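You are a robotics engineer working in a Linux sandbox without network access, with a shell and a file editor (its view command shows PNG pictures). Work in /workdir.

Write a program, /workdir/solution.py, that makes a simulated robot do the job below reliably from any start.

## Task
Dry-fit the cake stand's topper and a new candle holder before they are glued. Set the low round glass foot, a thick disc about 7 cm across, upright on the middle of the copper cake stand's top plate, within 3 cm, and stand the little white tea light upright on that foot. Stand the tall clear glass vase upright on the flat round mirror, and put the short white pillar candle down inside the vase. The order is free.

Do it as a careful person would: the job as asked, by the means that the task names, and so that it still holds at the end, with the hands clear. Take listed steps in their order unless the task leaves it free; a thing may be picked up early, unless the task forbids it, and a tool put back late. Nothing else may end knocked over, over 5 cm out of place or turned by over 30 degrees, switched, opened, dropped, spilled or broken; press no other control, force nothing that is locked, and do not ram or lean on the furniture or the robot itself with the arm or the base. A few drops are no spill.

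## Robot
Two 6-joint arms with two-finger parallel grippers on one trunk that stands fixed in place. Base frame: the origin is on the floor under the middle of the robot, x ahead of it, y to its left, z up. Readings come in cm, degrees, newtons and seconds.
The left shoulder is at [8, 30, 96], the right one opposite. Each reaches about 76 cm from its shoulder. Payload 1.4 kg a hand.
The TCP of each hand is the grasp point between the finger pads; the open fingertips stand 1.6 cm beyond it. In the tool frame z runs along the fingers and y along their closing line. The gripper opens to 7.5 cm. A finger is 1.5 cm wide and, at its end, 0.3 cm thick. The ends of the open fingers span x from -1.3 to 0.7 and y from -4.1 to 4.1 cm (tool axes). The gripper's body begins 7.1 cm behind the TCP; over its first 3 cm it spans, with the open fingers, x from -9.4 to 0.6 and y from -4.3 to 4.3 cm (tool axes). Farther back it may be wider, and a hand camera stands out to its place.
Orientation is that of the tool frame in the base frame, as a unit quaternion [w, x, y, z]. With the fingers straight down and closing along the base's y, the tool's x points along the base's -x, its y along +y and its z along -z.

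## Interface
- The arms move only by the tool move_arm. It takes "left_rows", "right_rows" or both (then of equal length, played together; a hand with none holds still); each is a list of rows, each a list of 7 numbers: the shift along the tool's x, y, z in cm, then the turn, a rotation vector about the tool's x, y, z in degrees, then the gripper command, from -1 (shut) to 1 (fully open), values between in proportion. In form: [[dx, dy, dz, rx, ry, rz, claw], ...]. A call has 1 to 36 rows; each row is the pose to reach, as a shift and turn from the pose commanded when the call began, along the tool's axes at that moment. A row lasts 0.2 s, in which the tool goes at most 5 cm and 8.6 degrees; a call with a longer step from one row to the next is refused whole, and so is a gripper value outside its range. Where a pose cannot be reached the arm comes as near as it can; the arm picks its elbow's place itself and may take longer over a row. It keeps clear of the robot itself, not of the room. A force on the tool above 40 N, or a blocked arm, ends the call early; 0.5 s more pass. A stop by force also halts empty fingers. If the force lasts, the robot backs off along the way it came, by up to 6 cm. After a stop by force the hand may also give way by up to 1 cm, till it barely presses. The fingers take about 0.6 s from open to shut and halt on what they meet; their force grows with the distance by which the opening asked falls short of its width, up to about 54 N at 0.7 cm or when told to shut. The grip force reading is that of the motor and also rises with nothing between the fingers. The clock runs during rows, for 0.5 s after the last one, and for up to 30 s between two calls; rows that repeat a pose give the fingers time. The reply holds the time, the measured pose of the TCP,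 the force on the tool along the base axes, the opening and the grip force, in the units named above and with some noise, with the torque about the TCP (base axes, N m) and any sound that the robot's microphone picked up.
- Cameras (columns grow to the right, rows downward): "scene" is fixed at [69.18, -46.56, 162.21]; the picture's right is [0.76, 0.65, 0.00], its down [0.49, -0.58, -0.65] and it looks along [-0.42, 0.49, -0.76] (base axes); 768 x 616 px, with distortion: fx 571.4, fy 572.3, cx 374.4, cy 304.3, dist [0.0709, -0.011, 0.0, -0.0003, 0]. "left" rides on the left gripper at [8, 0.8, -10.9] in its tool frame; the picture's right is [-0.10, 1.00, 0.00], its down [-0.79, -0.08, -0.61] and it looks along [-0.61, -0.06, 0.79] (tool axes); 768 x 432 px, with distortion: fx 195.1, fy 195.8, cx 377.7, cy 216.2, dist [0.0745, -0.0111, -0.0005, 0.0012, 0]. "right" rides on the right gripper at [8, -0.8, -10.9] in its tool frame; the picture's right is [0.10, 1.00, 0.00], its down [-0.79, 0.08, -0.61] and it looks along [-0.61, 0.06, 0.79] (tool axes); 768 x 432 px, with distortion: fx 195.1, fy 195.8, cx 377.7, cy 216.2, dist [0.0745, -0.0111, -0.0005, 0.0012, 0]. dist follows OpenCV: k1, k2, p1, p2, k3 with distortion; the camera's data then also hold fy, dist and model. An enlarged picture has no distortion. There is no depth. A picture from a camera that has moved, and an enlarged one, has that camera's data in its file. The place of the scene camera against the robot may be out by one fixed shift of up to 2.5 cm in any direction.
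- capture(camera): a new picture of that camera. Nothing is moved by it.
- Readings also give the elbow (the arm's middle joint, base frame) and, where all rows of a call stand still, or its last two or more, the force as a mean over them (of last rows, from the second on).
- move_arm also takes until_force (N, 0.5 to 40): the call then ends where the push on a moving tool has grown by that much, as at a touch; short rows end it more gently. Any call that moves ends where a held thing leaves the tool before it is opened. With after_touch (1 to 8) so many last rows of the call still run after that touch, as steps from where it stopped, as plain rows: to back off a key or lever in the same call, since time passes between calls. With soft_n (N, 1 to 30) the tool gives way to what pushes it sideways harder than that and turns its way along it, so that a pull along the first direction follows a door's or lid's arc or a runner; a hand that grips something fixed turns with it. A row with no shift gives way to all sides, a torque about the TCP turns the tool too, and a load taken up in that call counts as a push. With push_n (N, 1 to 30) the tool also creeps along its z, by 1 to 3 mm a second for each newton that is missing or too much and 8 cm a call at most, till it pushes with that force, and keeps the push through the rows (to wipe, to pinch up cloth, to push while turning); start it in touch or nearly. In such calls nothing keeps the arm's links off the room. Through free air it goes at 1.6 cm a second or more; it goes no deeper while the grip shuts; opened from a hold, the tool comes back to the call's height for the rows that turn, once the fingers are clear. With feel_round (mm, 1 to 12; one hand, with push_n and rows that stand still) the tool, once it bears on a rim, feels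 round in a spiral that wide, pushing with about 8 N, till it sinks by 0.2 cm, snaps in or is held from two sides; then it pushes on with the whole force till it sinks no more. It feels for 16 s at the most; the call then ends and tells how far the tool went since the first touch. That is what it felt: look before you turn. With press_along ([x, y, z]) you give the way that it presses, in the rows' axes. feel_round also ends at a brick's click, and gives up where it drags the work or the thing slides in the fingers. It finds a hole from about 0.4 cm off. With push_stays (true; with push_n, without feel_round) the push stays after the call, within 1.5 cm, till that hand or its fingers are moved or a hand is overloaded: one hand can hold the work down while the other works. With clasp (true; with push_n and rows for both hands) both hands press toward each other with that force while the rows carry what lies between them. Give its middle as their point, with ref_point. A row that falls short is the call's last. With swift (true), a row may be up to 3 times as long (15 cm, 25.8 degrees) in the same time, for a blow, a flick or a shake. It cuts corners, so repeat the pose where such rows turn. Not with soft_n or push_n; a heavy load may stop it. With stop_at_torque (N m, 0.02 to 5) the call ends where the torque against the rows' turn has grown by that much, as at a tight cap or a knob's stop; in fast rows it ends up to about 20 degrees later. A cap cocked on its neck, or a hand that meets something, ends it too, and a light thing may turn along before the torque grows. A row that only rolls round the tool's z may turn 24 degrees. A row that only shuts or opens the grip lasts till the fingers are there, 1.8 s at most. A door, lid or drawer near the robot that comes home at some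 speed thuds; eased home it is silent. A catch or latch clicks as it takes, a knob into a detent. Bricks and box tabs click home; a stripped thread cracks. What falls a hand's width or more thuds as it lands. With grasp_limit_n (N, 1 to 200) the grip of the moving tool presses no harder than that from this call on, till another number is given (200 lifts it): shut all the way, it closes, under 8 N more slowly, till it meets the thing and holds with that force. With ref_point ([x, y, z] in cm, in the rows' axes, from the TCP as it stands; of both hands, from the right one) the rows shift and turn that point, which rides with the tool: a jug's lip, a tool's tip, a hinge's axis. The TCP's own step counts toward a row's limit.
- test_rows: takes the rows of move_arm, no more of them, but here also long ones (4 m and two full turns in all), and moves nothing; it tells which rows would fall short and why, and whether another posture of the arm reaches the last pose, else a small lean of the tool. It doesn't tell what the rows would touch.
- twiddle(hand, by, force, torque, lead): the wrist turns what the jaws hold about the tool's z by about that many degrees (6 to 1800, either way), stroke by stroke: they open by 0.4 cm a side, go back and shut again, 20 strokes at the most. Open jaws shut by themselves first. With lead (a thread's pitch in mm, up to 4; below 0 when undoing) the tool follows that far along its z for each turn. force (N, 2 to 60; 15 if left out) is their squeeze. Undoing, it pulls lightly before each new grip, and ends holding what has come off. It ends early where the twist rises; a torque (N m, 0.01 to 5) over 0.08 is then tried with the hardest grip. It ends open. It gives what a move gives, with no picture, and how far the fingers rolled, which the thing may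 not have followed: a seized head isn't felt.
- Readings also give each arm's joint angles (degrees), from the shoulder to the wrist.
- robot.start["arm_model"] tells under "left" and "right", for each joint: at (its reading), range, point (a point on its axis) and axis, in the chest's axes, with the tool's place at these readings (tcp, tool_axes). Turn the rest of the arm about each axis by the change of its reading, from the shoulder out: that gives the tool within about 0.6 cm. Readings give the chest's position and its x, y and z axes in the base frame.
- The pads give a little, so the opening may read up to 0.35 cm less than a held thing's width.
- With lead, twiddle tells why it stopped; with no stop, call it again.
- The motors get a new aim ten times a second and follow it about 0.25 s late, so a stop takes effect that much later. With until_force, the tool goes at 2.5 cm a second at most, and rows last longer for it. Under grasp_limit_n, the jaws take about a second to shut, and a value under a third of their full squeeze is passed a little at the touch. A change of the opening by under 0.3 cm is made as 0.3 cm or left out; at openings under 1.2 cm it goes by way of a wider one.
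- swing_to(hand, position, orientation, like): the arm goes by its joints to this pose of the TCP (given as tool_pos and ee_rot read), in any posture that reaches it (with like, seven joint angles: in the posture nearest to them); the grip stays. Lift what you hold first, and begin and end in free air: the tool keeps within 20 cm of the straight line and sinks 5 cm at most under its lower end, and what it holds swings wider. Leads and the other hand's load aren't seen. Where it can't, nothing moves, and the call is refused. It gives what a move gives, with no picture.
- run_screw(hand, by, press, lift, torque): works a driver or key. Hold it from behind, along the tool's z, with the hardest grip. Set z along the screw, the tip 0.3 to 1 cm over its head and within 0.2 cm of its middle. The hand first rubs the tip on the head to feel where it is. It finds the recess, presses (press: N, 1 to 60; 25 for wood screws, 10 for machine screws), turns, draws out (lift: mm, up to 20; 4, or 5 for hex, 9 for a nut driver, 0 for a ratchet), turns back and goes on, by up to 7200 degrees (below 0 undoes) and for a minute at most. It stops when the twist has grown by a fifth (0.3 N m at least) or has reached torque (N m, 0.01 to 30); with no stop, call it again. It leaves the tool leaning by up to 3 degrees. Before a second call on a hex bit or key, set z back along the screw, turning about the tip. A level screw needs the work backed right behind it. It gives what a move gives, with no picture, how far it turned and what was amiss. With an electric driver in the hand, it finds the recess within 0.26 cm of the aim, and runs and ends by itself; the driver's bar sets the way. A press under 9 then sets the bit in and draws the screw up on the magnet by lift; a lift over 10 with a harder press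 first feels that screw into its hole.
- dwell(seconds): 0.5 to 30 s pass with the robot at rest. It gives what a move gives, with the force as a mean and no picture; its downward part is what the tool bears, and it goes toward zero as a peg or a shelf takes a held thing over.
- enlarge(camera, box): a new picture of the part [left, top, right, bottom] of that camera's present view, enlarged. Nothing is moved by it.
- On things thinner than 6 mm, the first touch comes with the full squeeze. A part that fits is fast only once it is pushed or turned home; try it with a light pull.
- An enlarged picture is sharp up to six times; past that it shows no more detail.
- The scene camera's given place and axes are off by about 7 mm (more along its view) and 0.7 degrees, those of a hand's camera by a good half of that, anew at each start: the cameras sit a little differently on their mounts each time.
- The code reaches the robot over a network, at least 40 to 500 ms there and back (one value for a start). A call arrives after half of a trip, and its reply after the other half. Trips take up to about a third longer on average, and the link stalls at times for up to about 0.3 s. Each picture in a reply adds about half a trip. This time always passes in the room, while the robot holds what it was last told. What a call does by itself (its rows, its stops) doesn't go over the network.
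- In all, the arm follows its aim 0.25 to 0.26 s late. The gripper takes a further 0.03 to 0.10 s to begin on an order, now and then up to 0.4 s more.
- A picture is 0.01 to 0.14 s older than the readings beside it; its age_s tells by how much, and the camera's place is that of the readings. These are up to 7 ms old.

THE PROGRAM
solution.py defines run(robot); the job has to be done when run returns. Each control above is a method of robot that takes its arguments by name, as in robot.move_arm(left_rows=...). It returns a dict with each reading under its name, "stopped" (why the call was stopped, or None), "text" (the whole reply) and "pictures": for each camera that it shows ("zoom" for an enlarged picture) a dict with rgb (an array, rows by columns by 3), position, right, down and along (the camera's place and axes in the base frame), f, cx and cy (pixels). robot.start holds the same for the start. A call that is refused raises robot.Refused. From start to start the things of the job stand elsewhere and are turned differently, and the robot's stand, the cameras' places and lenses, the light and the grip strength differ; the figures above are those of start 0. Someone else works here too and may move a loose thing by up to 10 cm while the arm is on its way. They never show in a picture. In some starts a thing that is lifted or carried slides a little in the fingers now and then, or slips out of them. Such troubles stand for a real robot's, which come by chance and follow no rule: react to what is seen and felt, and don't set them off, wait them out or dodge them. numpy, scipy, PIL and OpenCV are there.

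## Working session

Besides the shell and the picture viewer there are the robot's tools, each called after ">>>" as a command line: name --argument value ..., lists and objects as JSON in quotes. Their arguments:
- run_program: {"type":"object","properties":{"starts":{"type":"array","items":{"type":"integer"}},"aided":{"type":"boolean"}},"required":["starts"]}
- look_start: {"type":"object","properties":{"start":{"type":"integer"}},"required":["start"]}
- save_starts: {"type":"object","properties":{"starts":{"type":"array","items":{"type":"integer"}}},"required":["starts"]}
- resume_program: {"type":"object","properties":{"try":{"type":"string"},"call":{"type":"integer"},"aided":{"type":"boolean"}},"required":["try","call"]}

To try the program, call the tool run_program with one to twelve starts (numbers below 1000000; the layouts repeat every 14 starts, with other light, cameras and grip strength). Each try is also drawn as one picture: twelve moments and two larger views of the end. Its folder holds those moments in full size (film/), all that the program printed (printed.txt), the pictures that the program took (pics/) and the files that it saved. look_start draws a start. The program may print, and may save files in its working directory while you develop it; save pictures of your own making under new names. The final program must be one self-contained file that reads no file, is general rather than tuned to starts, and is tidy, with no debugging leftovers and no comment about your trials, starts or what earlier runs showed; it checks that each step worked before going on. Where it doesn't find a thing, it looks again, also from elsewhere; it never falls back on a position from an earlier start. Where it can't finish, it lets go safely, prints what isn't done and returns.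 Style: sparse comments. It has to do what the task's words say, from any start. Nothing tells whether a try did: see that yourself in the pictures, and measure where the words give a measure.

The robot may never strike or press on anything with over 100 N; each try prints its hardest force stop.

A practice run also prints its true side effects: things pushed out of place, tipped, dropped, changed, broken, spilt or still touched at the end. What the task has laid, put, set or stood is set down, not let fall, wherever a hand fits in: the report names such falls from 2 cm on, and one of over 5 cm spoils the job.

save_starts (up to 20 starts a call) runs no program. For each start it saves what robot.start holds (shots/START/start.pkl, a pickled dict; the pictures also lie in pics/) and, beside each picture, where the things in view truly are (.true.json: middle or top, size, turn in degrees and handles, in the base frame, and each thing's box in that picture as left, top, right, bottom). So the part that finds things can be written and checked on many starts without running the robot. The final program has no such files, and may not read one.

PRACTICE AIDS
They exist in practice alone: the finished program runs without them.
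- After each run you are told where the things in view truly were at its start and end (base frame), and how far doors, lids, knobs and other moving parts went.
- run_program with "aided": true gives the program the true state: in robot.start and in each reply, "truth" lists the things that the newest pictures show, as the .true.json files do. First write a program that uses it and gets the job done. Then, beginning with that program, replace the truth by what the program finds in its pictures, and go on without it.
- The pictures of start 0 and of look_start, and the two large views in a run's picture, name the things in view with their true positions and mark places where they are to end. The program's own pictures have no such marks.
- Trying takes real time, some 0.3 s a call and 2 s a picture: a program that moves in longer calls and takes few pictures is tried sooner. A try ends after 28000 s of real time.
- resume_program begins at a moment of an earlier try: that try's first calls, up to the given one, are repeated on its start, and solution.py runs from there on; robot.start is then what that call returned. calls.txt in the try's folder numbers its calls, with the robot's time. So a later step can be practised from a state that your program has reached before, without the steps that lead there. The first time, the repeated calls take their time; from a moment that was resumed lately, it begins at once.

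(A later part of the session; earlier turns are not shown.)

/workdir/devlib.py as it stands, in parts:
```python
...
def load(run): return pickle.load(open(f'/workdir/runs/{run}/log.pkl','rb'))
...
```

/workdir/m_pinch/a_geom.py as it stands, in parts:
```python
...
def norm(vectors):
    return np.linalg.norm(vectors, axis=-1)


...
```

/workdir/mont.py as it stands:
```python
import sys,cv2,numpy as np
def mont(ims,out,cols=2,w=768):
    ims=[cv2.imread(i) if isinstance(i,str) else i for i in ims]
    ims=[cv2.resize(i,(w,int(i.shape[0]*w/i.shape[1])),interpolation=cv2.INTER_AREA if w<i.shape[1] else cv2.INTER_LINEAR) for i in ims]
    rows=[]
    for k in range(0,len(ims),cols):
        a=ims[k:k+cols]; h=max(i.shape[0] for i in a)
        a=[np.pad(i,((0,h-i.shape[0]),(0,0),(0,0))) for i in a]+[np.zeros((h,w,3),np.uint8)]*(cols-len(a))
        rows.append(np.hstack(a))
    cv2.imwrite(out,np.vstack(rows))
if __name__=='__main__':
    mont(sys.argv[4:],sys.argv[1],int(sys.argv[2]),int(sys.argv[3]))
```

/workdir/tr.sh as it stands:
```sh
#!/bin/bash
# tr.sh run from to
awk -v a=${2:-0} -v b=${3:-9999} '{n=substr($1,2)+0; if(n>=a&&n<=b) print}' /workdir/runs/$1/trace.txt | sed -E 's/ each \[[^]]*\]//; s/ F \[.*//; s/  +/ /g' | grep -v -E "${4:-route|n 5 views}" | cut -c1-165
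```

```bash
cd /workdir; ./tr.sh 028_start3 80 460 'n 5 views|tie|settle' | cut -c1-200 | head -130
```

```text
[80] sight cake stand n 75 views 9 fit 0.19 [37.91 20.18 76. ] true [38.4 20.3 76. ] None
[80] sight candle holder n 75 views 9 fit 0.37 [63.82 27.59 76. ] true None None
[80] sight candle holder n 75 views 9 fit 0.33 [64.33 36.46 76. ] true None None
[80] sight ribbon spool n 75 views 9 fit 0.41 [69.91 20.86 76. ] true None None
[80] sight cake stand n 75 views 9 fit 0.19 [37.91 20.18 76. ] true [38.4 20.3 76. ] None
[80] sight mirror n 75 views 9 fit 0.68 [41.99 -7.31 76. ] true [42.4 -7.1 76. ] None
[80] sight vase n 75 views 9 fit 0.37 [ 52.54 -27.05 76. ] true [ 53.1 -26.9 76. ] 0
[80] sight pillar candle n 75 views 9 fit 0.57 [58.04 1.85 76. ] true [58.7 2.1 76. ] 0
[80] sight glass foot n 75 views 9 fit 0.34 [52.45 12.75 76. ] true [53. 13. 75.98] 0
[80] sight tea light n 75 views 9 fit 0.41 [34.82 0.76 76. ] true [35.2 1. 76. ] 0
[80] MOVE glass foot right cost 16.4 pitch 45 head 70 SLIDE [2.68 2.25 0. ] lean 45
[80] route left gaps 11.2 11.2 11.2
[82] fingers (0,) 0.0 43.4 moved [-0.16 0.03 -0.01] 
[82] route right gaps 11.2 1.3 1.3
[87] sight glass foot n 16 views 2 fit 0.42 [52.5 12.68 76. ] true [53. 13. 75.98] 0
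[94] sight vase n 15 views 2 fit 0.37 [ 52.49 -27.06 76. ] true [ 53.1 -26.9 76. ] 0
[94] sight pillar candle n 15 views 2 fit 0.48 [58.12 1.76 76. ] true [58.7 2.1 76. ] 0
[94] aim glass foot True [-0.04 -0.04 -0. ]
[95] glide err [ 0.03 -0.08 0.25] z 80.3
[97] glide err [-0.1 -0.05 0.03] z 78.5
[98] glide err [0.09 0.11 0.27] z 78.5
[103] sight glass foot n 19 views 2 fit 0.47 [55.18 14.9 76. ] true [55.7 15.2 75.98] 0
[103] MOVE glass foot left cost 4.9 pitch 15 head 40 
[103] route right gaps 2.4 2.4 11.2
[105] fingers (7.5,) 7.5 0.0 moved [-0. -0.09 -0.05] 
[105] route left gaps 11.2 1.7 1.7
[110] sight glass foot n 16 views 2 fit 0.46 [55.17 14.95 76. ] true [55.7 15.2 75.98] 0
[117] sight vase n 15 views 2 fit 0.35 [ 52.5 -27.06 76. ] true [ 53.1 -26.9 76. ] 0
[117] sight pillar candle n 15 views 2 fit 0.48 [58.1 1.81 76. ] true [58.7 2.1 76. ] 0
[117] aim glass foot True [-0.06 0.11 -0. ]
[118] glide err [-0.01 -0.08 -0.16] z 81.0
[119] glide err [ 0.01 -0.1 0.6 ] z 76.9
[120] fingers (0, 30) 7.01 25.2 moved [ 0.05 -0.01 -0. ] 
[121] glide err [-0.5 0.18 -1.1 ] z 80.5
[122] route left gaps 1.6 1.6 2.6
[128] hold glass foot [-0.33 -0.04 -0.22] [0.06 0.39] at [ 37.62 20.29 100.83] tilt 0.7 true [ 38.4 20.5 101.28] 1 w 7.01
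[128] sight cake stand n 16 views 2 fit 0.18 [37.71 20.13 76. ] true [38.4 20.3 76. ] None
[135] sight vase n 15 views 2 fit 0.36 [ 52.52 -27.06 76. ] true [ 53.1 -26.9 76. ] 0
[135] sight pillar candle n 15 views 2 fit 0.46 [58.12 1.79 76. ] true [58.7 2.1 76. ] 0
[135] aim cake stand True [ 0. -0. -0.]
[136] glide err [0.07 0. 0.16] z 102.2
[137] glide err [-0.01 -0.02 0.02] z 99.5
[138] glide err [-0.12 0.02 0.19] z 98.8
[139] fingers (7.5,) 7.5 0.0 moved [-0. 0.02 -0.02] 
[140] glide err [-0.11 -0. -0.15] z 103.5
[140] LETGO glass foot off [0. 0.1 0.08] tilt 0
[144] sight glass foot n 16 views 2 fit 0.31 [37.98 19.93 97.6 ] true [38.4 20.4 97.68] 0
[144] MOVE tea light left cost 1.9 pitch 0 head -30 SLIDE [-3.29 -1.2 0. ] lean 0
[145] fingers (0,) 0.0 43.7 moved [ 0.04 -0.02 0.05] 
[145] route left gaps 1.9 1.7 1.7
[150] sight tea light n 16 views 2 fit 0.08 [34.38 -0.11 76. ] true [32.1 8.5 76. ] 0
[161] sight tea light n 15 views 2 fit 0.08 [34.41 -0.13 76. ] true [32.1 8.5 76. ] 0
[161] sight tea light n 32 views 2 fit 0.17 [37.74 5.83 76. ] true [32.1 8.5 76. ] 0
[161] sight vase n 15 views 2 fit 0.35 [ 52.51 -27.06 76. ] true [ 53.1 -26.9 76. ] 0
[161] sight pillar candle n 15 views 2 fit 0.52 [58.13 1.8 76. ] true [58.7 2.1 76. ] 0
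[161] TROUBLE the tea light is not where it was | None None ('tea light', [32.1, 8.5, 77.8], 0)
[162] fingers (7.5,) 7.5 0.1 moved [-0.1 0.02 -0.05] 
[163] route left gaps 2.4 2.4 11.2
[165] fingers (7.5,) 7.5 0.1 moved [ 0.02 -0.02 0.02] 
[165] route right gaps 11.2 11.2 11.2
[171] route right gaps 11.2 10.8 10.8
[177] route right gaps 10.8 10.5 10.5
[183] route right gaps 10.5 8.4 8.4
[189] route right gaps 8.4 8.4 11.2
[190] route left gaps 11.2 6.3 7.6
[196] route left gaps 7.5 7.2 11.1
[202] route left gaps 11.1 10.7 10.7
[208] route left gaps 10.7 10.5 10.5
[214] route left gaps 10.5 4.4 11.2
[222] sight cake stand n 16 views 9 fit 0.23 [37.91 20.33 76. ] true [38.4 20.3 76. ] None
[222] sight mirror n 16 views 9 fit 0.71 [42. -7.27 76. ] true [42.4 -7.1 76. ] None
[222] sight vase n 16 views 9 fit 0.36 [ 52.56 -27.04 76. ] true [ 53.1 -26.9 76. ] 0
[222] sight pillar candle n 16 views 9 fit 0.57 [58.08 1.88 76. ] true [58.7 2.1 76. ] 0
[222] sight glass foot n 16 views 9 fit 0.44 [37.87 20.01 97.6 ] true [38.4 20.4 97.68] 0
[222] sight tea light n 16 views 9 fit 0.05 [36.03 -0.72 76. ] true [32.1 8.5 76. ] 0
[224] sight tea light n 16 views 1 fit 0.10 [32.9 1.1 76. ] true [32.1 8.5 76. ] 0
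[224] sight tea light n 75 views 9 fit 0.38 [31.7 8.31 76. ] true [32.1 8.5 76. ] 0
[224] MOVE vase right cost 0.0 pitch 20 head 10 
[225] fingers (3.4,) 3.44 0.2 moved [-0.1 0.01 -0. ] 
[225] route right gaps 11.2 2.0 2.0
[230] sight vase n 16 views 2 fit 0.34 [ 52.51 -27.06 76. ] true [ 53.1 -26.9 76. ] 0
[237] sight pillar candle n 15 views 2 fit 0.53 [58.11 1.79 76. ] true [58.7 2.1 76. ] 0
[237] aim vase True [ 0.02 0.02 -0. ]
[238] glide err [-0.04 0.03 -0.17] z 96.2
[239] glide err [-0.11 -0.01 -0.18] z 92.2
[240] fingers (0, 200) 0.56 57.1 moved [-0.06 0.17 -0. ] 
[241] glide err [-0.77 -0.04 -0.87] z 95.0
[242] route right gaps 2.7 2.7 2.8
[248] hold vase [ 0.3 -0.87 0.5 ] [0.19 0.25] at [42.18 -8.18 79.28] tilt 3.6 true [42.4 -7.5 79. ] 4 w 0.56
[248] sight mirror n 16 views 2 fit 0.70 [41.95 -7.3 76. ] true [42.4 -7.1 76. ] None
[255] sight pillar candle n 15 views 2 fit 0.55 [58.13 1.8 76. ] true [58.7 2.1 76. ] 0
[255] aim mirror True [ 0.05 0.05 -0. ]
[256] glide err [-0. -0.2 0.36] z 93.6
[258] glide err [0.06 0.02 0.07] z 92.2
[259] glide err [-0.05 0.08 0.6 ] z 91.5
[260] fingers (3.4,) 3.36 0.1 moved [-0.07 -0.1 -0.41] 
[261] glide err [-0.01 -0. -0.22] z 97.6
[261] LETGO vase off [ 0.1 0.1 -0. ] tilt 0
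[265] sight vase n 16 views 2 fit 0.29 [42.03 -7.19 76.3 ] true [42.6 -7. 76.3] 0
[265] MOVE tea light left cost 11.7 pitch 40 head 50 
[265] route right gaps 1.4 1.4 11.2
[267] fingers (5.8,) 5.8 0.1 moved [-0.15 -0.05 -0.05] 
[267] route left gaps 11.2 1.6 1.6
[272] sight tea light n 16 views 2 fit 0.43 [31.7 8.33 76. ] true [32.1 8.5 76. ] 0
[279] sight pillar candle n 15 views 2 fit 0.47 [58.12 1.79 76. ] true [58.7 2.1 76. ] 0
[279] aim tea light True [0.08 0.08 0. ]
[280] glide err [-0.04 0.05 0.03] z 81.2
[281] glide err [-0. 0.02 0.02] z 77.9
[282] fingers (0, 20) 3.62 16.3 moved [-0.07 0.13 -0.29] 
[283] glide err [-0.08 0.15 -0.28] z 80.6
[283] route left gaps 0.8 0.8 2.8
[288] hold tea light [ 0.16 -0.21 0.16] [0.36 0.05] at [ 37.97 19.86 102.96] tilt 0.9 true [ 37.5 19.8 102.4] 2 w 3.62
[288] sight glass foot n 16 views 2 fit 0.28 [37.96 19.95 97.6 ] true [38.4 20.4 97.68] 0
[295] sight pillar candle n 15 views 2 fit 0.42 [58.12 1.79 76. ] true [58.7 2.1 76. ] 0
[295] aim glass foot False [-0. 0. -0.]
[296] glide err [-0.13 0.14 -0. ] z 103.4
[297] glide err [0.11 0.07 0.47] z 102.0
[298] glide err [ 0.66 -0.08 1.09] z 101.3
[299] fingers (5.8,) 5.83 0.2 moved [ 0. -0.1 0.01] 
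[300] glide err [-0.01 -0.01 -0.29] z 106.9
[300] LETGO tea light off [-0.3 -0.5 -0.03] tilt 2
[304] sight tea light n 16 views 2 fit 0.34 [ 40.23 20.64 100.05] true [ 38.6 20.7 100.1] 0
[304] TROUBLE the tea light is not seen on the glass foot | None None ('glass foot', [38.9, 21.2, 98.9], 0) ('tea light', [38.6, 20.7, 101.9], 0)
[305] fingers (7.5,) 7.5 0.1 moved [-0.06 0.02 -0. ] 
[306] route left gaps 2.5 2.5 11.2
[308] fingers (7.5,) 7.5 0.1 moved [-0.06 0.03 0.01] 
[308] route right gaps 11.2 11.2 11.2
[314] route right gaps 11.2 9.0 9.0
[320] route right gaps 9.1 8.3 8.4
[326] route right gaps 8.3 7.6 7.8
```

View /workdir/runs/028_start3/film.png

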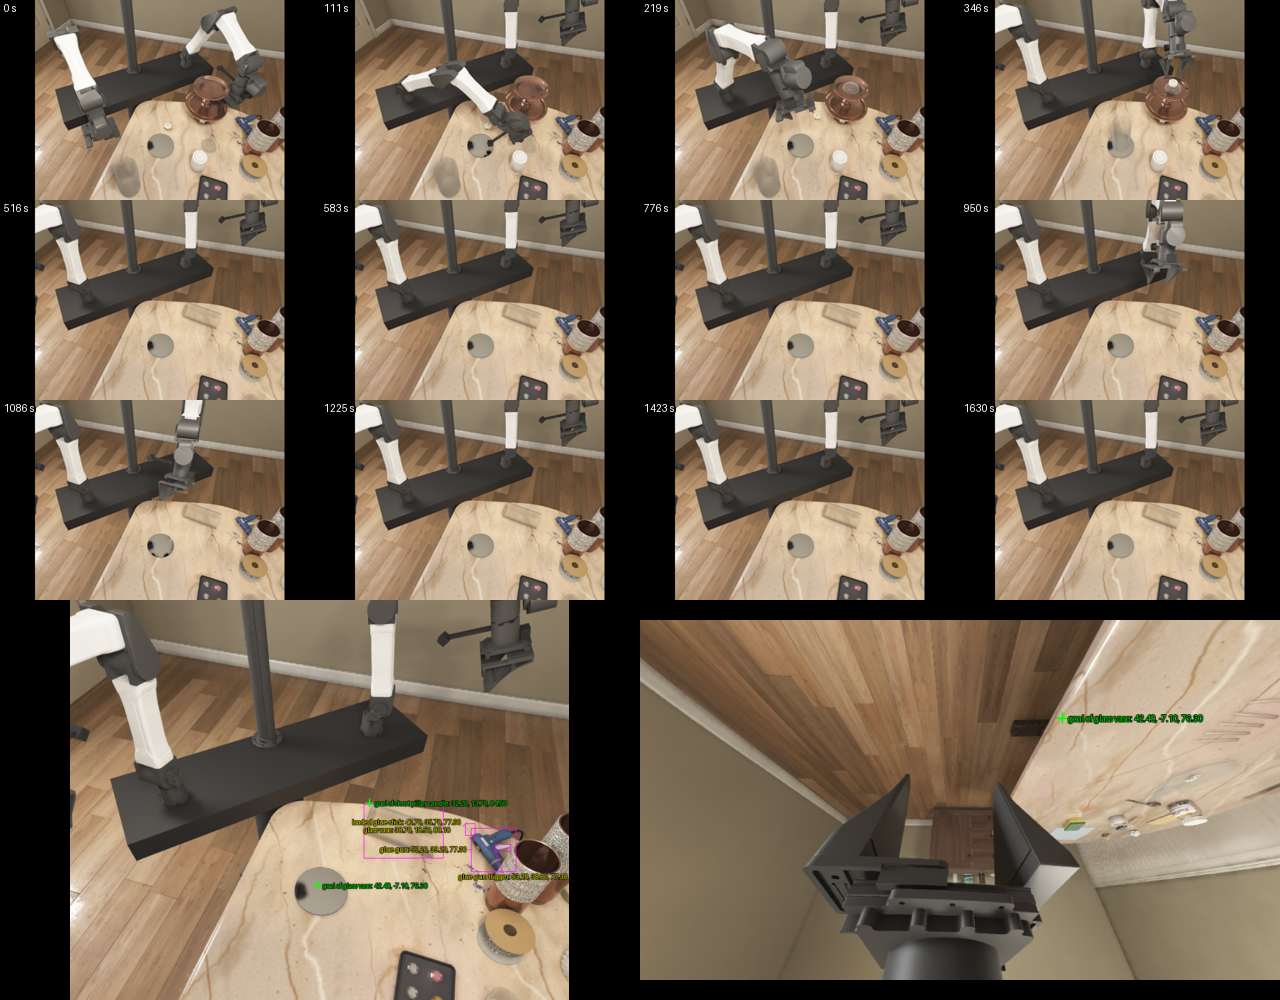

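```bash
cd /workdir && ./tr.sh 028_start3 326 420 'n 5 views' | cut -c1-200 | head -70; python3 - <<'E'
from devlib import *
log,notes=load('028_start3')
for i in range(362,400):
    n,k,r=log[i]
    if n=='move_arm':
        h='left' if 'left_rows' in k else 'right'
        print(i,h,len(k[h+'_rows']),r['time'],r[h+'_tool_pos'],r[h+'_grip_width'],r[h+'_wrist_force'],r['stopped'],[l for l in r['text'].split('\n') if 'hear' in l],[(x['name'][-6:],x.get('centre'),x.get('tilt')) for x in r.get('truth',[]) if x['name'] in('glass vase','short pillar candle')])
E
```

```text
[326] route right gaps 8.3 7.6 7.8
[328] tie 133 [ 0.01 -0.13 -0.11]
[332] route right gaps 7.8 7.8 11.2
[333] route left gaps 11.2 4.0 6.2
[335] tie 148 [-0. -0.13 0.06]
[339] route left gaps 6.1 6.1 11.2
[341] tie 175 [ 0.11 0.14 -0.12]
[345] route left gaps 11.2 9.3 9.3
[347] tie 235 [-0.18 -0.1 0.03]
[351] route left gaps 9.2 9.2 10.1
[353] tie 239 [ 0.17 0.21 -0.06]
[357] route left gaps 10.1 5.4 11.2
[365] sight cake stand n 16 views 9 fit 0.21 [37.83 19.9 76. ] true [38.4 20.3 76. ] None
[365] sight mirror n 16 views 9 fit 0.68 [42. -7.28 76. ] true [42.4 -7.1 76. ] None
[365] sight vase n 16 views 9 fit 0.28 [42.1 -7.14 76.3 ] true [42.6 -7. 76.3] 0
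[365] sight pillar candle n 16 views 9 fit 0.58 [58.09 1.88 76. ] true [58.7 2.1 76. ] 0
[365] sight glass foot n 16 views 9 fit 0.34 [38.35 20.79 97.6 ] true [38.9 21.2 97.68] 0
[365] sight tea light n 16 views 9 fit 0.33 [ 38.07 20.31 100.05] true [ 38.6 20.7 100.1] 0
[365] MOVE pillar candle left cost 0.5 pitch 35 head -10 
[366] fingers (7.5,) 7.5 0.0 moved [-0.01 0.01 -0.01] 
[366] route left gaps 11.2 2.3 2.3
[367] settle err [-0.18 0.09 -0.13] rot 0.3
[368] tie 142 [-0.02 -0.39 0.28]
[371] sight pillar candle n 16 views 2 fit 0.42 [58.13 1.82 76. ] true [58.7 2.1 76. ] 0
[371] aim pillar candle True [-0.36 0.24 0. ]
[372] glide err [-0.19 -0.03 -0.5 ] z 87.9
[373] settle err [ 0.09 -0.04 -0.07] rot 0.3
[374] glide err [0.12 0.01 0.65] z 84.9
[375] settle err [-0.01 -0.04 0.1 ] rot 0.5
[376] fingers (0, 200) 5.41 54.9 moved [-0.04 0.14 -0.15] 
[377] glide err [-0.71 0.44 -1.55] z 87.8
[379] settle err [-0.09 0.07 -0.37] rot 0.7
[379] route left gaps 2.4 2.4 2.8
[381] settle err [-0.05 0.08 -0.16] rot 0.2
[382] tie 148 [-0.06 0.24 -0.2 ]
[385] hold pillar candle [ 0.21 -0.56 -0.08] [0.44 0.5 ] at [42.19 -7.24 96.66] tilt 1.1 true [42.8 -7. 96.8] 0 w 5.41
[385] sight vase n 16 views 2 fit 0.25 [41.99 -7.14 76.3 ] true [42.6 -7. 76.3] 0
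[385] aim vase True [-0.09 0.23 0. ]
[386] glide err [ 0.12 -0.18 -0.37] z 104.9
[389] settle err [-0.02 -0.03 -0.09] rot 0.4
[390] glide err [-0.08 -0.05 0.02] z 100.5
[391] glide err [-0. -0.08 0.2 ] z 94.8
[392] fingers (6.26,) 5.51 0.1 moved [-0.01 -0.02 -0. ] 
[393] fingers (4.8,) 5.42 46.5 moved [0. 0. 0.] 
[394] glide err [-0.52 0.43 -1.07] z 99.2
[394] LETGO pillar candle off [-0.2 0.2 8.9] tilt 1
[395] tie 113 [ 0.17 0.04 -0.07]
[398] sight pillar candle n 16 views 2 fit 0.10 [40.55 -6.99 77.2 ] true [41.9 -6.2 89.1] 1
[398] TROUBLE the pillar candle is not seen on the vase | None None ('vase', [42.4, -6.8, 85.3], 0) ('pillar candle', [41.9, -6.2, 93.8], 1)
[399] fingers (7.5,) 7.5 0.0 moved [-0.16 0.04 -0.05] 
[400] route left gaps 2.1 2.1 11.2
[402] fingers (7.5,) 7.5 0.0 moved [-0. 0.01 -0.01] THUD
[402] route right gaps 11.2 11.0 11.0
[404] tie 302 [-0.05 0.02 0.14]
[408] route right gaps 11.0 8.9 8.9
[410] tie 232 [-0.01 -0.04 0.07]
[414] route right gaps 8.8 8.6 9.5
[416] tie 289 [-0.08 0.1 0.11]
[420] route right gaps 9.6 8.6 8.6
366 left 2 408.7 [23.47, 50.35, 107.19] 7.5 [0.1, -1.6, 1.8] None [] [('s vase', [42.6, -7.0, 85.3], 0), ('candle', [58.7, 2.1, 80.7], 0)]
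367 left 28 415.3 [57.5, 1.02, 90.15] 7.5 [-2.2, 0.7, -0.3] None [] [('s vase', [42.6, -7.0, 85.3], 0), ('candle', [58.7, 2.1, 80.7], 0)]
372 left 6 418.2 [57.2, 1.47, 88.34] 7.5 [7.7, -5.1, 0.8] None [] [('s vase', [42.6, -7.0, 85.3], 0), ('candle', [58.7, 2.1, 80.7], 0)]
373 left 5 419.9 [57.47, 1.46, 88.79] 7.5 [8.0, -5.7, 0.1] None [] [('s vase', [42.6, -7.0, 85.3], 0), ('candle', [58.7, 2.1, 80.7], 0)]
374 left 9 422.2 [57.5, 1.52, 86.45] 7.5 [1.4, -1.2, 3.4] None [] [('s vase', [42.6, -7.0, 85.3], 0), ('candle', [58.7, 2.1, 80.7], 0)]
375 left 5 423.9 [57.37, 1.46, 85.9] 7.5 [-6.0, 4.1, 1.2] None [] [('s vase', [42.6, -7.0, 85.3], 0), ('candle', [58.7, 2.1, 80.7], 0)]
376 left 2 425.6 [57.34, 1.6, 85.74] 5.41 [-6.4, 3.6, 0.2] None [] [('s vase', [42.6, -7.0, 85.3], 0), ('candle', [58.7, 2.0, 80.7], 0)]
377 left 8 427.7 [56.65, 2.03, 87.14] 5.41 [-4.4, 1.9, -4.1] None [] [('s vase', [42.6, -7.0, 85.3], 0), ('candle', [57.7, 2.6, 81.9], 3)]
378 left 6 429.6 [57.2, 1.63, 88.16] 5.41 [-4.6, 3.4, -3.4] None [] [('s vase', [42.6, -7.0, 85.3], 0), ('candle', [58.4, 2.1, 82.9], 1)]
379 left 1 430.4 [57.25, 1.67, 88.35] 5.41 [-2.3, 1.2, -4.6] None [] [('s vase', [42.6, -7.0, 85.3], 0), ('candle', [58.5, 2.1, 83.1], 1)]
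380 left 24 436.1 [41.61, -6.85, 107.54] 5.41 [-7.3, 7.6, -7.8] None [] [('s vase', [42.6, -7.0, 85.3], 0), ('candle', [42.7, -6.7, 102.3], 1)]
381 left 1 436.9 [41.79, -7.13, 106.8] 5.41 [-5.3, 5.0, -6.9] None [] [('s vase', [42.6, -7.0, 85.3], 0), ('candle', [42.8, -7.0, 101.5], 0)]
386 left 6 440.1 [41.46, -6.9, 105.64] 5.41 [9.8, -9.5, 4.9] None [] [('s vase', [42.6, -7.0, 85.3], 0), ('candle', [42.5, -6.8, 100.2], 0)]
387 left 1 441.0 [41.43, -6.85, 105.7] 5.41 [5.4, -6.7, 0.5] None [] [('s vase', [42.6, -7.0, 85.3], 0), ('candle', [42.5, -6.7, 100.3], 0)]
388 left 1 441.9 [41.38, -6.61, 106.24] 5.41 [9.2, -9.8, 3.7] None [] [('s vase', [42.6, -7.0, 85.3], 0), ('candle', [42.5, -6.6, 100.9], 1)]
389 left 1 442.7 [41.32, -6.74, 105.92] 5.41 [7.1, -8.4, 3.3] None [] [('s vase', [42.6, -7.0, 85.3], 0), ('candle', [42.4, -6.7, 100.6], 1)]
390 left 9 445.1 [41.27, -6.77, 101.61] 5.41 [4.0, -4.0, 0.6] None [] [('s vase', [42.6, -7.0, 85.3], 0), ('candle', [42.3, -6.7, 96.2], 1)]
391 left 11 447.9 [41.36, -6.82, 96.08] 5.41 [1.9, -2.1, -1.1] None [] [('s vase', [42.6, -7.0, 85.3], 0), ('candle', [42.4, -6.8, 90.8], 1)]
392 left 2 453.6 [41.35, -6.84, 96.08] 5.51 [1.8, -1.4, -2.0] None [] [('s vase', [42.6, -7.0, 85.3], 0), ('candle', [42.4, -6.7, 90.7], 1)]
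393 left 2 454.8 [41.35, -6.84, 96.08] 5.42 [1.0, -1.4, -0.2] None [] [('s vase', [42.6, -7.0, 85.3], 0), ('candle', [42.4, -6.7, 90.7], 1)]
394 left 10 457.4 [40.85, -6.39, 99.16] 5.42 [-2.7, 3.7, -4.3] None [] [('s vase', [42.4, -6.8, 85.3], 0), ('candle', [41.9, -6.2, 93.8], 1)]
399 right 2 459.6 [23.1, -50.22, 107.41] 7.5 [0.5, -1.4, 0.2] None [] [('s vase', [42.4, -6.8, 85.3], 0), ('candle', [41.9, -6.2, 93.8], 1)]
```

```bash
cd /workdir && python3 - <<'E'
from devlib import *
log,notes=load('028_start3')
for i in (391,392,393,394):
    n,k,r=log[i]; print(i,{a:(np.round(b[-1],3) if 'rows' in a else b) for a,b in k.items()}); print(r['text'][:900].split('right_')[0]); print()
import glob
for f in sorted(glob.glob('runs/02[3-8]*/log.pkl')):
    log,_=pickle.load(open(f,'rb'))
    for i,(n,k,r) in enumerate(log):
        for h in ('left','right'):
            if h+'_rows' in k and 'grasp_limit_n' in k and abs((k[h+'_rows'][-1][6]+1)*3.75-4.8)<.01:
                p=log[i-1][2]; q=log[i-2][2]
                print(f[5:-8],i,h,'w',q[h+'_grip_width'],p[h+'_grip_width'],r[h+'_grip_width'],'dt %.1f %.1f'%(p['time']-q['time'],r['time']-p['time']),'candle',[[(x['centre'][2]) for x in z.get('truth',[]) if x['name']=='short pillar candle'] for z in (q,p,r)])
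E
```

```text
391 {'left_rows': array([ 4.04, -0.17,  4.69,  0.02,  0.54,  0.  , -1.  ])}
time: 447.9
left_tool_pos: [41.36, -6.82, 96.08]
left_ee_rot: [0.31, 0.434, 0.835, -0.137]
left_wrist_force: [1.9, -2.1, -1.1]
left_ft_torque: [0.08, 0.09, 0.0]
left_grip_width: 5.41
left_grip_force: 54.8
left_joint angles: [45.7, 27.0, 0.0, 81.6, 31.9, 86.4, -8.0]
left_elbow: [15.8, 20.0, 119.5]


392 {'left_rows': array([ 0.  ,  0.  , -0.  ,  0.  , -0.  , -0.  ,  0.67]), 'grasp_limit_n': 200}
time: 453.6
left_tool_pos: [41.35, -6.84, 96.08]
left_ee_rot: [0.311, 0.434, 0.835, -0.137]
left_wrist_force: [1.8, -1.4, -2.0]
left_mean force: [0.8, -0.63, -1.36]
left_ft_torque: [0.01, 0.11, -0.02]
left_grip_width: 5.51
left_grip_force: 0.1
left_joint angles: [45.7, 27.0, 0.0, 81.6, 31.9, 86.4, -7.9]
left_elbow: [15.8, 20.0, 119.5]


393 {'left_rows': array([ 0.  ,  0.  , -0.  ,  0.  , -0.  , -0.  ,  0.28]), 'grasp_limit_n': 200}
time: 454.8
left_tool_pos: [41.35, -6.84, 96.08]
left_ee_rot: [0.311, 0.434, 0.835, -0.137]
left_wrist_force: [1.0, -1.4, -0.2]
left_mean force: [0.95, -0.54, -0.07]
left_ft_torque: [0.02, 0.0, -0.02]
left_grip_width: 5.42
left_grip_force: 46.5
left_joint angles: [45.7, 27.0, 0.0, 81.6, 31.9, 86.4, -7.9]
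left_elbow: [15.8, 20.0, 119.5]


394 {'left_rows': array([-1.54,  0.04, -2.69,  0.21,  2.74, -0.25,  0.28])}
time: 457.4
left_tool_pos: [40.85, -6.39, 99.16]
left_ee_rot: [0.295, 0.436, 0.84, -0.132]
left_wrist_force: [-2.7, 3.7, -4.3]
left_ft_torque: [-0.09, -0.03, -0.02]
left_grip_width: 5.42
left_grip_force: 46.9
left_joint angles: [45.8, 27.0, 0.0, 73.7, 41.7, 86.5, -7.9]
left_elbow: [15.8, 20.0, 119.5]


023_start0 607 right w 5.38 6.26 4.78 dt 1.4 1.4 candle [[91.2], [81.9], [81.9]]
023_start1 227 right w 5.38 6.28 4.78 dt 1.2 1.2 candle [[90.8], [81.9], [81.9]]
023_start3 229 left w 5.41 6.08 4.81 dt 1.2 1.2 candle [[90.9], [81.9], [81.9]]
023_start4 146 right w 5.41 5.9 4.9 dt 1.2 1.3 candle [[90.7], [81.9], [81.9]]
024_start10 228 right w 5.39 6.2 4.8 dt 1.2 1.3 candle [[90.5], [81.9], [81.9]]
024_start12 245 left w 5.4 5.81 4.81 dt 7.2 1.3 candle [[90.7], [81.9], [81.9]]
024_start13 231 right w 5.42 6.32 4.81 dt 1.2 1.2 candle [[91.0], [81.9], [81.9]]
024_start5 236 left w 5.4 6.2 4.8 dt 1.2 1.2 candle [[91.5], [81.9], [81.9]]
024_start6 313 left w 5.36 6.26 4.77 dt 1.5 1.4 candle [[90.8], [81.9], [81.9]]
024_start7 384 left w 5.35 6.25 4.75 dt 1.1 1.2 candle [[91.4], [81.9], [81.9]]
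024_start8 175 left w 5.39 6.29 4.79 dt 1.4 1.3 candle [[90.7], [81.9], [81.9]]
025_start9 144 right w 5.36 6.16 4.75 dt 1.2 1.1 candle [[89.6], [81.9], [81.9]]
027_start7 611 left w 5.35 6.14 4.75 dt 1.1 1.2 candle [[91.5], [81.9], [81.9]]
027_start8 150 left w 5.4 6.2 4.8 dt 1.1 1.3 candle [[91.2], [81.9], [81.9]]
028_start11 252 right w 5.34 6.14 4.84 dt 1.3 1.3 candle [[90.3], [81.9], [81.9]]
028_start3 393 left w 5.41 5.51 5.42 dt 5.7 1.2 candle [[90.8], [90.7], [90.7]]
028_start7 488 right w 5.35 6.25 4.85 dt 1.0 1.2 candle [[90.9], [81.9], [81.9]]
028_start8 156 left w 5.4 6.2 4.8 dt 1.3 1.4 candle [[91.2], [81.9], [81.9]]
```

```bash
cd /workdir && ./tr.sh 028_start7 80 460 'n 5 views|tie|settle' | grep -E "MOVE|TROUBLE|mirror|LETGO|hold" | cut -c1-220; ls runs/028_start3/pics | grep -E "^(38[0-9]|39[0-9])_.*png"
```

```text
[80] sight candle holder n 75 views 9 fit 0.43 [71.56 35.99 76. ] true None None
[80] sight candle holder n 75 views 9 fit 0.24 [72.23 45.14 76. ] true None None
[80] sight mirror n 75 views 9 fit 0.74 [49.8 0.81 76. ] true [49.5 0. 76. ] None
[80] MOVE glass foot left cost 12.5 pitch 30 head 30 SLIDE [-4.5 -7.79 0. ] lean 30
[104] MOVE vase right cost 0.1 pitch 25 head 10 
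[130] hold vase [-0.25 -0.59 -2.2 ] [0.3 0.3] at [49.76 -0.38 76.27] tilt 2.2 true [49.6 -0.8 76.2] 3 w 0.44
[130] sight mirror n 16 views 2 fit 0.13 [47.56 -1.44 76. ] true [47. 8.6 76. ] None
[139] sight mirror n 15 views 2 fit 0.11 [49.56 2.15 76. ] true [47. 8.6 76. ] None
[139] sight mirror n 32 views 2 fit 0.67 [47.22 9.33 76. ] true [47. 8.6 76. ] None
[139] TROUBLE the vase cannot be brought to the mirror | None None ('vase', [49.6, -0.8, 85.2], 3) ('mirror', None, None) ('mirror', [47.0, 8.6, 76.1], 0)
[140] TROUBLE the right arm was stopped | stopped in row 12 (right hand): the held thing left the tool; the commanded pose is now the measured one 162.6 ('vase', [50
[201] sight mirror n 16 views 9 fit 0.59 [47.15 9.36 76. ] true [47. 8.6 76. ] None
[201] MOVE glass foot left cost 1.0 pitch 25 head -0 
[227] hold glass foot [ 0.01 -0.15 -0.11] [0.29 0.45] at [ 45.3 28.37 101.52] tilt 1.3 true [ 45.3 27.6 101.58] 0 w 7.01
[240] LETGO glass foot off [0.2 0.2 0.08] tilt 0
[244] MOVE vase right cost 0.7 pitch 30 head 30 
[274] hold vase [ 0.6 -0.45 0.44] [0.28 0.37] at [47.86 8.64 79.78] tilt 3.2 true [47.2 8.1 79.6] 4 w 0.58
[274] sight mirror n 16 views 2 fit 0.72 [47.17 9.33 76. ] true [47. 8.6 76. ] None
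[281] aim mirror True [-0.05 0.08 0. ]
[286] TROUBLE the right arm cannot reach that far | None 331.9 ('vase', [46.5, 8.6, 85.3], 0)
[347] sight mirror n 16 views 9 fit 0.56 [47.2 9.37 76. ] true [47. 8.6 76. ] None
[347] MOVE tea light left cost 2.0 pitch 0 head -50 SLIDE [-2.68 2.25 0. ] lean 0
[372] MOVE vase left cost 0.4 pitch 25 head -30 
[396] hold vase [0.04 0.87 0.45] [0.05 0.35] at [46.86 10.06 79.48] tilt 3.5 true [46.5 8.8 79.1] 4 w 0.5
[396] sight mirror n 16 views 2 fit 0.71 [47.18 9.31 76. ] true [47. 8.6 76. ] None
[403] aim mirror True [ 0.02 0.07 -0. ]
[409] LETGO vase off [-0.1 0.3 0.1] tilt 1
[413] MOVE tea light left cost 0.1 pitch 20 head -50 
[438] hold tea light [ 0.69 -0.36 -0.69] [0.13 0.28] at [ 46.78 27.57 101.97] tilt 1.6 true [ 45.9 27.1 102.8] 0 w 3.62
[453] LETGO tea light off [-1. 0.4 0.27] tilt 2
[457] MOVE pillar candle right cost 5.5 pitch 60 head 30 
380_zoom.png
381_zoom.png
382_zoom.png
383_zoom.png
385_scene.png
386_zoom.png
387_zoom.png
388_zoom.png
389_zoom.png
390_zoom.png
391_zoom.png
394_left.png
395_zoom.png
396_scene.png
397_zoom.png
```

```bash
cd /workdir && python3 - <<'E'
from devlib import *
log,notes=load('028_start7')
for i in [*range(118,143),*range(281,289)]:
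    n,k,r=log[i]
    if n=='move_arm':
        h='left' if 'left_rows' in k else 'right'
        print(i,h,len(k[h+'_rows']),r['time'],r[h+'_tool_pos'],r[h+'_grip_width'],r[h+'_joint angles'],[(x['name'][-6:],x.get('centre'),x.get('tilt')) for x in r.get('truth',[]) if x['name'] in('glass vase','round mirror') and 'centre' in x])
E
grep -H " hold " runs/02[2-8]*/trace.txt | sed -E 's/runs.//; s/.trace.txt//; s/  +/ /g' | awk '{print}' | python3 -c "
import sys,re
for l in sys.stdin:
    v=re.findall(r'\[([^\]]*)\]',l); d=[float(x) for x in v[1].split()]
    if d[2]<-0.5: print(l.strip()[:170])
"
```

```text
119 right 6 141.4 [52.98, -22.63, 95.83] 3.42 [9.6, 33.9, 0.0, 66.0, 56.4, 91.6, -0.9] [('s vase', [52.9, -18.8, 85.0], 0), ('mirror', [49.5, 0.0, 76.1], 0)]
120 right 9 143.8 [53.11, -22.53, 92.22] 3.42 [9.6, 33.6, 0.0, 74.9, 47.0, 91.6, -0.9] [('s vase', [52.9, -18.8, 85.0], 0), ('mirror', [49.5, 0.0, 76.1], 0)]
121 right 5 145.3 [53.02, -22.59, 91.83] 3.42 [9.7, 33.7, 0.0, 75.6, 46.5, 91.9, -0.6] [('s vase', [52.9, -18.8, 85.0], 0), ('mirror', [49.5, 0.0, 76.1], 0)]
122 right 2 146.5 [52.86, -22.77, 91.58] 0.58 [9.7, 34.0, 0.0, 75.5, 47.0, 92.3, -0.8] [('s vase', [52.3, -18.8, 85.2], 4), ('mirror', [49.5, 0.0, 76.1], 0)]
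123 right 8 148.7 [51.95, -23.07, 93.36] 0.53 [9.7, 34.3, 0.0, 70.4, 54.6, 92.9, -0.9] [('s vase', [51.0, -19.2, 85.4], 4), ('mirror', [49.5, 0.0, 76.1], 0)]
124 right 6 150.4 [52.87, -22.62, 94.35] 0.49 [9.7, 33.9, 0.0, 69.4, 53.3, 91.9, -1.0] [('s vase', [52.2, -18.8, 85.1], 2), ('mirror', [49.5, 0.0, 76.1], 0)]
125 right 16 154.2 [51.78, -4.13, 94.83] 0.44 [30.8, 50.3, 0.0, 40.4, 65.4, 94.4, 0.3] [('s vase', [50.2, -1.5, 85.2], 4), ('mirror', [47.3, 7.6, 76.1], 0)]
126 right 5 155.8 [51.35, -3.67, 94.65] 0.44 [31.0, 49.7, 0.0, 42.0, 64.6, 92.8, 0.6] [('s vase', [49.6, -0.8, 85.2], 3), ('mirror', [47.0, 8.6, 76.1], 0)]
140 right 18 162.6 [53.56, -12.03, 98.08] 0.0 [20.6, 40.6, 0.0, 50.7, 61.5, 89.8, 0.6] [('s vase', [50.7, -5.4, 85.0], 0), ('mirror', [47.0, 8.6, 76.1], 0)]
141 right 6 164.4 [53.9, -11.26, 99.91] 0.0 [20.6, 39.7, 0.0, 48.8, 61.4, 87.9, 0.7] [('s vase', [50.7, -5.4, 85.0], 0), ('mirror', [47.0, 8.6, 76.1], 0)]
142 right 21 169.2 [22.19, -50.16, 106.93] 0.0 [-50.3, -7.8, 0.0, 90.9, 77.4, 91.4, -0.5] [('s vase', [50.7, -5.4, 85.0], 0)]
282 right 6 324.4 [43.74, 10.73, 94.38] 0.58 [45.9, 55.0, 0.0, 34.0, 62.9, 82.8, -11.3] [('s vase', [46.9, 8.8, 87.4], 1), ('mirror', [47.0, 8.6, 76.1], 0)]
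283 right 5 325.9 [43.7, 10.78, 93.61] 0.58 [45.9, 55.6, 0.0, 34.4, 62.5, 82.6, -11.3] [('s vase', [46.8, 8.8, 86.6], 1), ('mirror', [47.0, 8.6, 76.1], 0)]
284 right 6 327.7 [43.71, 10.81, 92.43] 0.58 [45.9, 54.0, 0.0, 40.1, 58.2, 82.4, -11.2] [('s vase', [46.8, 8.9, 85.3], 1), ('mirror', [47.0, 8.6, 76.1], 0)]
285 right 8 329.9 [43.42, 10.63, 92.33] 0.58 [45.8, 53.5, 0.0, 41.3, 58.1, 82.1, -11.0] [('s vase', [46.5, 8.7, 85.3], 0), ('mirror', [47.0, 8.6, 76.1], 0)]
286 right 2 331.9 [43.35, 10.7, 92.34] 3.38 [46.0, 53.5, 0.0, 41.2, 58.2, 82.1, -11.0] [('s vase', [46.5, 8.6, 85.3], 0), ('mirror', [47.0, 8.6, 76.1], 0)]
287 right 8 334.1 [43.38, 10.59, 95.43] 3.38 [45.8, 57.9, 0.0, 25.7, 69.2, 81.9, -11.0] [('s vase', [46.5, 8.6, 85.3], 0), ('mirror', [47.0, 8.6, 76.1], 0)]
288 right 35 341.6 [22.28, -50.14, 106.82] 3.38 [-50.1, -7.8, 0.0, 91.2, 77.2, 91.4, -0.2] [('s vase', [44.5, 8.0, 85.3], 0)]
022_start11:[170] hold vase True [-0.57 0.09 -0.94 3.55 0.25 0. ] 0.19 at [ 49.1 -29.6 80.04] tilt 2.3 true [ 48.6 -29.2 78.8] 2 w 0.51
022_start2:[186] hold vase True [-0.22 -0.03 -0.78 0.57 0.36 -0. ] 0.17 at [42.91 -8.3 79.47] tilt 1.4 true [42.3 -8. 77.3] 1 w 0.48
024_start6:[184] hold glass foot [ 0.11 0.08 -0.96] [0.42 0.36] at [ 37.94 20.41 101.04] tilt 1.8 true [ 38.1 20.1 101.38] 8 w 6.78
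024_start6:[307] hold pillar candle [ 0.53 -0.39 -0.82] [0.38 0.55] at [42.93 -6.59 96.32] tilt 1.7 true [42.6 -7.1 96.5] 1 w 5.36
024_start7:[191] hold tea light [ 0.1 -0.11 -1.48] [0.16 0.29] at [ 45.88 27.51 101.29] tilt 0.8 true [ 46. 26.7 102.8] 1 w 3.6
025_start9:[139] hold pillar candle [-0.26 -0.18 -0.75] [0.3 0.48] at [ 39.08 -10.31 96.17] tilt 0.8 true [ 38.3 -10.6 96.1] 1 w 5.36Traceback (most recent call last):
  File "<string>", line 4, in <module>
    v=re.findall(r'\[([^\]]*)\]',l); d=[float(x) for x in v[1].split()]
                                        ~~~~~^^^
ValueError: could not convert string to float: '65.7,'
```

```bash
cd /workdir && cat > t14.py <<'E'
from devlib import *
import glob
from j_job import *
NM={'glass vase':9,'short pillar candle':4.7,'glass foot':1.22,'tea light':1.8}
for f in sorted(glob.glob('runs/'+sys.argv[1]+'/log.pkl')):
    log,_=pickle.load(open(f,'rb')); cur=None
    for i,(n,k,r) in enumerate(log):
        if n!='move_arm': continue
        h='left' if 'left_rows' in k else 'right'; g=k[h+'_rows'][-1][6]; tr={x['name']:np.array(x['centre']) for x in r.get('truth',[]) if x['name'] in NM}
        p=np.array(r[h+'_tool_pos'])
        if 'grasp_limit_n' in k and g==-1 and r[h+'_grip_width']>0.2 and tr:
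            nm=min(tr,key=lambda a:norm((tr[a]-p)[:2])); cur=[nm,p[2]-tr[nm][2],[],r['time'],h,i]
        elif cur and h==cur[4]:
            if g>-1 or r['stopped']:
                s=[f'{t:.0f}s:{z:.1f}/{d:.1f}' for t,z,d in cur[2]]
                if r['stopped'] or max([0]+[d for _,_,d in cur[2]])>0.6: print(f[5:-8],cur[5],cur[0],*s,'SLIP %.0fs'%(r['time']-cur[3]) if r['stopped'] else '')
                cur=None
            elif cur[0] in tr: cur[2].append((r['time']-cur[3],tr[cur[0]][2]-NM[cur[0]]-76,p[2]-tr[cur[0]][2]-cur[1]))
E
python3 t14.py '02[1-8]*' | cut -c1-260
```

```text
022_start11 205 short pillar candle 2s:1.4/0.2 5s:2.1/0.2 6s:2.7/0.2 SLIP 10s
022_start2 179 glass vase 2s:0.7/1.6 4s:1.2/1.6 8s:1.3/1.7 16s:0.4/1.6 17s:0.4/1.5 18s:0.3/1.5 19s:0.3/1.5 21s:0.3/1.4 23s:0.4/1.5 27s:1.8/1.2 29s:0.9/1.1 31s:2.0/1.3 32s:2.6/1.3 34s:0.2/1.2 36s:3.8/1.3 38s:2.8/1.3 39s:2.8/1.3 40s:2.5/1.3 42s:0.2/1.1 44s:3.5/1
023_start0 216 short pillar candle 2s:0.6/0.3 4s:2.5/0.2 SLIP 7s
024_start6 94 glass foot 3s:0.1/2.1 SLIP 4s
024_start6 298 short pillar candle 2s:1.1/0.2 4s:2.2/0.2 6s:3.2/0.1 13s:20.9/0.6 15s:20.5/0.6 20s:19.7/0.7 20s:19.9/0.6 23s:15.7/0.6 26s:10.1/0.5 
024_start7 293 short pillar candle 2s:0.3/0.1 SLIP 5s
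024_start8 160 short pillar candle 2s:0.7/0.3 4s:1.6/0.3 6s:2.8/0.4 11s:37.1/0.3 16s:21.1/0.6 18s:21.0/0.5 22s:19.7/0.7 24s:15.3/0.7 27s:10.0/0.5 
025_start9 132 short pillar candle 2s:1.9/0.9 3s:2.1/0.8 9s:20.1/0.7 12s:20.0/0.7 14s:15.3/0.7 17s:8.9/0.7 
027_start7 99 glass foot SLIP 2s
027_start7 520 short pillar candle 2s:1.2/0.1 4s:2.9/0.2 SLIP 7s
028_start3 282 tea light 2s:2.7/-0.0 10s:26.4/1.1 14s:25.0/1.1 16s:24.1/1.1 18s:24.1/1.1 
028_start7 122 glass vase 2s:0.4/1.6 4s:0.1/2.9 8s:0.2/3.2 9s:0.2/3.1 SLIP 16s
028_start7 472 short pillar candle 2s:0.2/0.2 4s:1.6/0.3 6s:3.0/0.2 11s:21.4/0.2 13s:21.5/0.1 14s:20.7/0.1 16s:19.1/0.2 18s:19.7/0.2 21s:15.5/0.7 23s:10.2/0.7 
028_start8 142 short pillar candle 2s:0.7/0.2 4s:2.0/0.3 5s:2.4/0.4 11s:21.0/0.5 15s:19.9/0.6 16s:20.0/0.6 18s:15.3/0.6 21s:10.5/0.5 
028_start8 189 glass foot 3s:2.2/0.2 4s:2.7/0.3 10s:31.5/1.2 14s:25.7/0.2 18s:25.3/0.2 20s:25.0/0.2 22s:22.0/0.2 24s:21.7/0.2 
```

```bash
cd /workdir && cat t5.py; grep -H "hold tea\|LETGO tea" runs/02[3-8]*/trace.txt | sed -E 's/runs.//; s/.trace.txt//; s/  +/ /g' | cut -c1-170
```

```text
from devlib import *
from i_eyes import *
from mont import mont
import glob
room=Room(); by={t.name:t for t in room.things}; ims=[]
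for run in sorted(glob.glob('runs/02[34]*')):
  log,notes=load(run[5:])
  for i,t,k in notes:
    if t=='hold' and k['thing']==sys.argv[1]:
        vs=[unpack(v) for v in k['views']]; th=by[k['thing']]
        B,A=k['tool']@k['before'],k['tool']@k['after']
        print(run,i,'moved',(A-B)[:3,3],'before z %.2f after %.2f true %.2f'%(B[2,3],A[2,3],k['truth'][0][2]),'tilt',k['truth'][1],[np.array([likeness(th,P[None],[v],.15)[0] for v in vs]) for P in (B,A)])
        if run[5:] in sys.argv[2:]:
          for P in (B,A):
            for v in vs: ims.append(overlay(v,th,P,400,1.5,1.2))
if ims: mont(ims,'v/a.png',4,400)
023_start0:[145] hold tea light [-0.11 -0.07 0.19] [0.39 0.29] at [ 39.17 19.6 102.9 ] tilt 3.1 true [ 38.7 19.6 103. ] 1 w 3.6
023_start1:[145] hold tea light [-0.09 0. 0.13] [0.39 0.11] at [ 38.19 19.61 103.62] tilt 0.7 true [ 38.3 20. 103.6] 1 w 3.61
023_start3:[144] hold tea light [-0.31 0.09 0.23] [0.24 0.21] at [ 37.75 19.27 102.5 ] tilt 2.4 true [ 38.5 19.4 102.7] 1 w 3.62
023_start4:[198] hold tea light [ 0.26 -0.05 0.13] [0.52 0.02] at [ 35.89 16.64 103.11] tilt 2.2 true [ 34.8 16.5 103.5] 0 w 3.6
024_start10:[145] hold tea light [-0.03 -0. 0.04] [0.39 0.16] at [ 38.56 19.43 102.8 ] tilt 2.2 true [ 38. 20.2 102.8] 1 w 3.6
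024_start10:[157] LETGO tea light off [-0.4 -0.1 -0.03] tilt 2
024_start12:[144] hold tea light [ 0.02 -0.04 0.15] [0.38 0.27] at [ 38.62 19.16 103.17] tilt 2.1 true [ 38.4 19.7 103.3] 0 w 3.63
024_start12:[156] LETGO tea light off [-0.2 0.1 -0.03] tilt 2
024_start13:[150] hold tea light [ 0.19 -0.08 -0.01] [0.3 0.18] at [ 41.07 15.73 103.49] tilt 0.9 true [ 41.8 16.3 103.5] 1 w 3.64
024_start13:[162] LETGO tea light off [-0.2 0.2 -0.03] tilt 2
024_start5:[147] hold tea light [ 0.1 -0.11 -0.23] [ 0.35 -0.08] at [ 40.66 16.84 102.94] tilt 0.8 true [ 41.3 17. 103.3] 1 w 3.6
024_start5:[159] LETGO tea light off [-0.3 0.3 -0.03] tilt 1
024_start6:[223] hold tea light [-0.17 0.11 0. ] [0.25 0.32] at [ 38.32 20.39 102.69] tilt 2.4 true [ 38.3 19.9 102.8] 1 w 3.62
024_start6:[235] LETGO tea light off [ 0. -0.4 0.07] tilt 3
024_start7:[191] hold tea light [ 0.1 -0.11 -1.48] [0.16 0.29] at [ 45.88 27.51 101.29] tilt 0.8 true [ 46. 26.7 102.8] 1 w 3.6
024_start7:[204] LETGO tea light off [0.1 0.2 0.77] tilt 2
025_start9:[237] hold tea light [-0.34 0.22 0.07] [0.48 0.26] at [ 36.3 17.8 103.05] tilt 2.5 true [ 35.4 17.1 103.1] 1 w 3.6
025_start9:[243] LETGO tea light off [-0.1 -0.2 0.07] tilt 4
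027_start7:[461] LETGO tea light off [-11.5 -31.9 -24.13] tilt 0
027_start7:[489] hold tea light [-0.11 -0.07 -1.3 ] [0.16 0.31] at [ 45.63 27.65 102.13] tilt 0.9 true [ 45.7 27. 103.6] 2 w 3.61
027_start7:[502] LETGO tea light off [0.1 0.3 0.67] tilt 1
028_start11:[179] hold tea light [-0.17 0.09 -0. ] [0.31 0.28] at [ 34.72 16.34 103.24] tilt 1.4 true [ 34.7 16.4 103.4] 1 w 3.6
028_start11:[190] LETGO tea light off [ 0.2 -0.3 -0.03] tilt 0
028_start3:[288] hold tea light [ 0.16 -0.21 0.16] [0.36 0.05] at [ 37.97 19.86 102.96] tilt 0.9 true [ 37.5 19.8 102.4] 2 w 3.62
028_start3:[300] LETGO tea light off [-0.3 -0.5 -0.03] tilt 2
028_start7:[438] hold tea light [ 0.69 -0.36 -0.69] [0.13 0.28] at [ 46.78 27.57 101.97] tilt 1.6 true [ 45.9 27.1 102.8] 0 w 3.62
028_start7:[453] LETGO tea light off [-1. 0.4 0.27] tilt 2
028_start8:[239] hold tea light [ 0.15 -0.19 -0.2 ] [0.5 0.18] at [ 41.63 17.16 102.55] tilt 2.0 true [ 41.7 16.6 102.6] 1 w 3.61
028_start8:[244] LETGO tea light off [ 0. -0.3 0.07] tilt 2
```

```bash
cd /workdir && sed -i "s#runs/02\[34\]\*#runs/02[78]*#" t5.py && python3 t5.py 'tea light' 028_start7 027_start7 028_start3
```

```text
runs/027_start7 489 moved [-0.11 -0.07 -1.3 ] before z 103.42 after 102.13 true 103.60 tilt 2 [array([0.28, 0.02]), array([0.16, 0.31])]
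runs/028_start11 179 moved [-0.17  0.09 -0.  ] before z 103.24 after 103.24 true 103.40 tilt 1 [array([0.3 , 0.24]), array([0.31, 0.28])]
runs/028_start3 288 moved [ 0.16 -0.21  0.16] before z 102.80 after 102.96 true 102.40 tilt 2 [array([-0.02,  0.02]), array([0.36, 0.04])]
runs/028_start7 438 moved [ 0.69 -0.36 -0.69] before z 102.65 after 101.97 true 102.80 tilt 0 [array([ 0.25, -0.04]), array([0.11, 0.28])]
runs/028_start8 239 moved [ 0.15 -0.19 -0.2 ] before z 102.75 after 102.55 true 102.60 tilt 1 [array([ 0.32, -0.07]), array([0.49, 0.18])]
```

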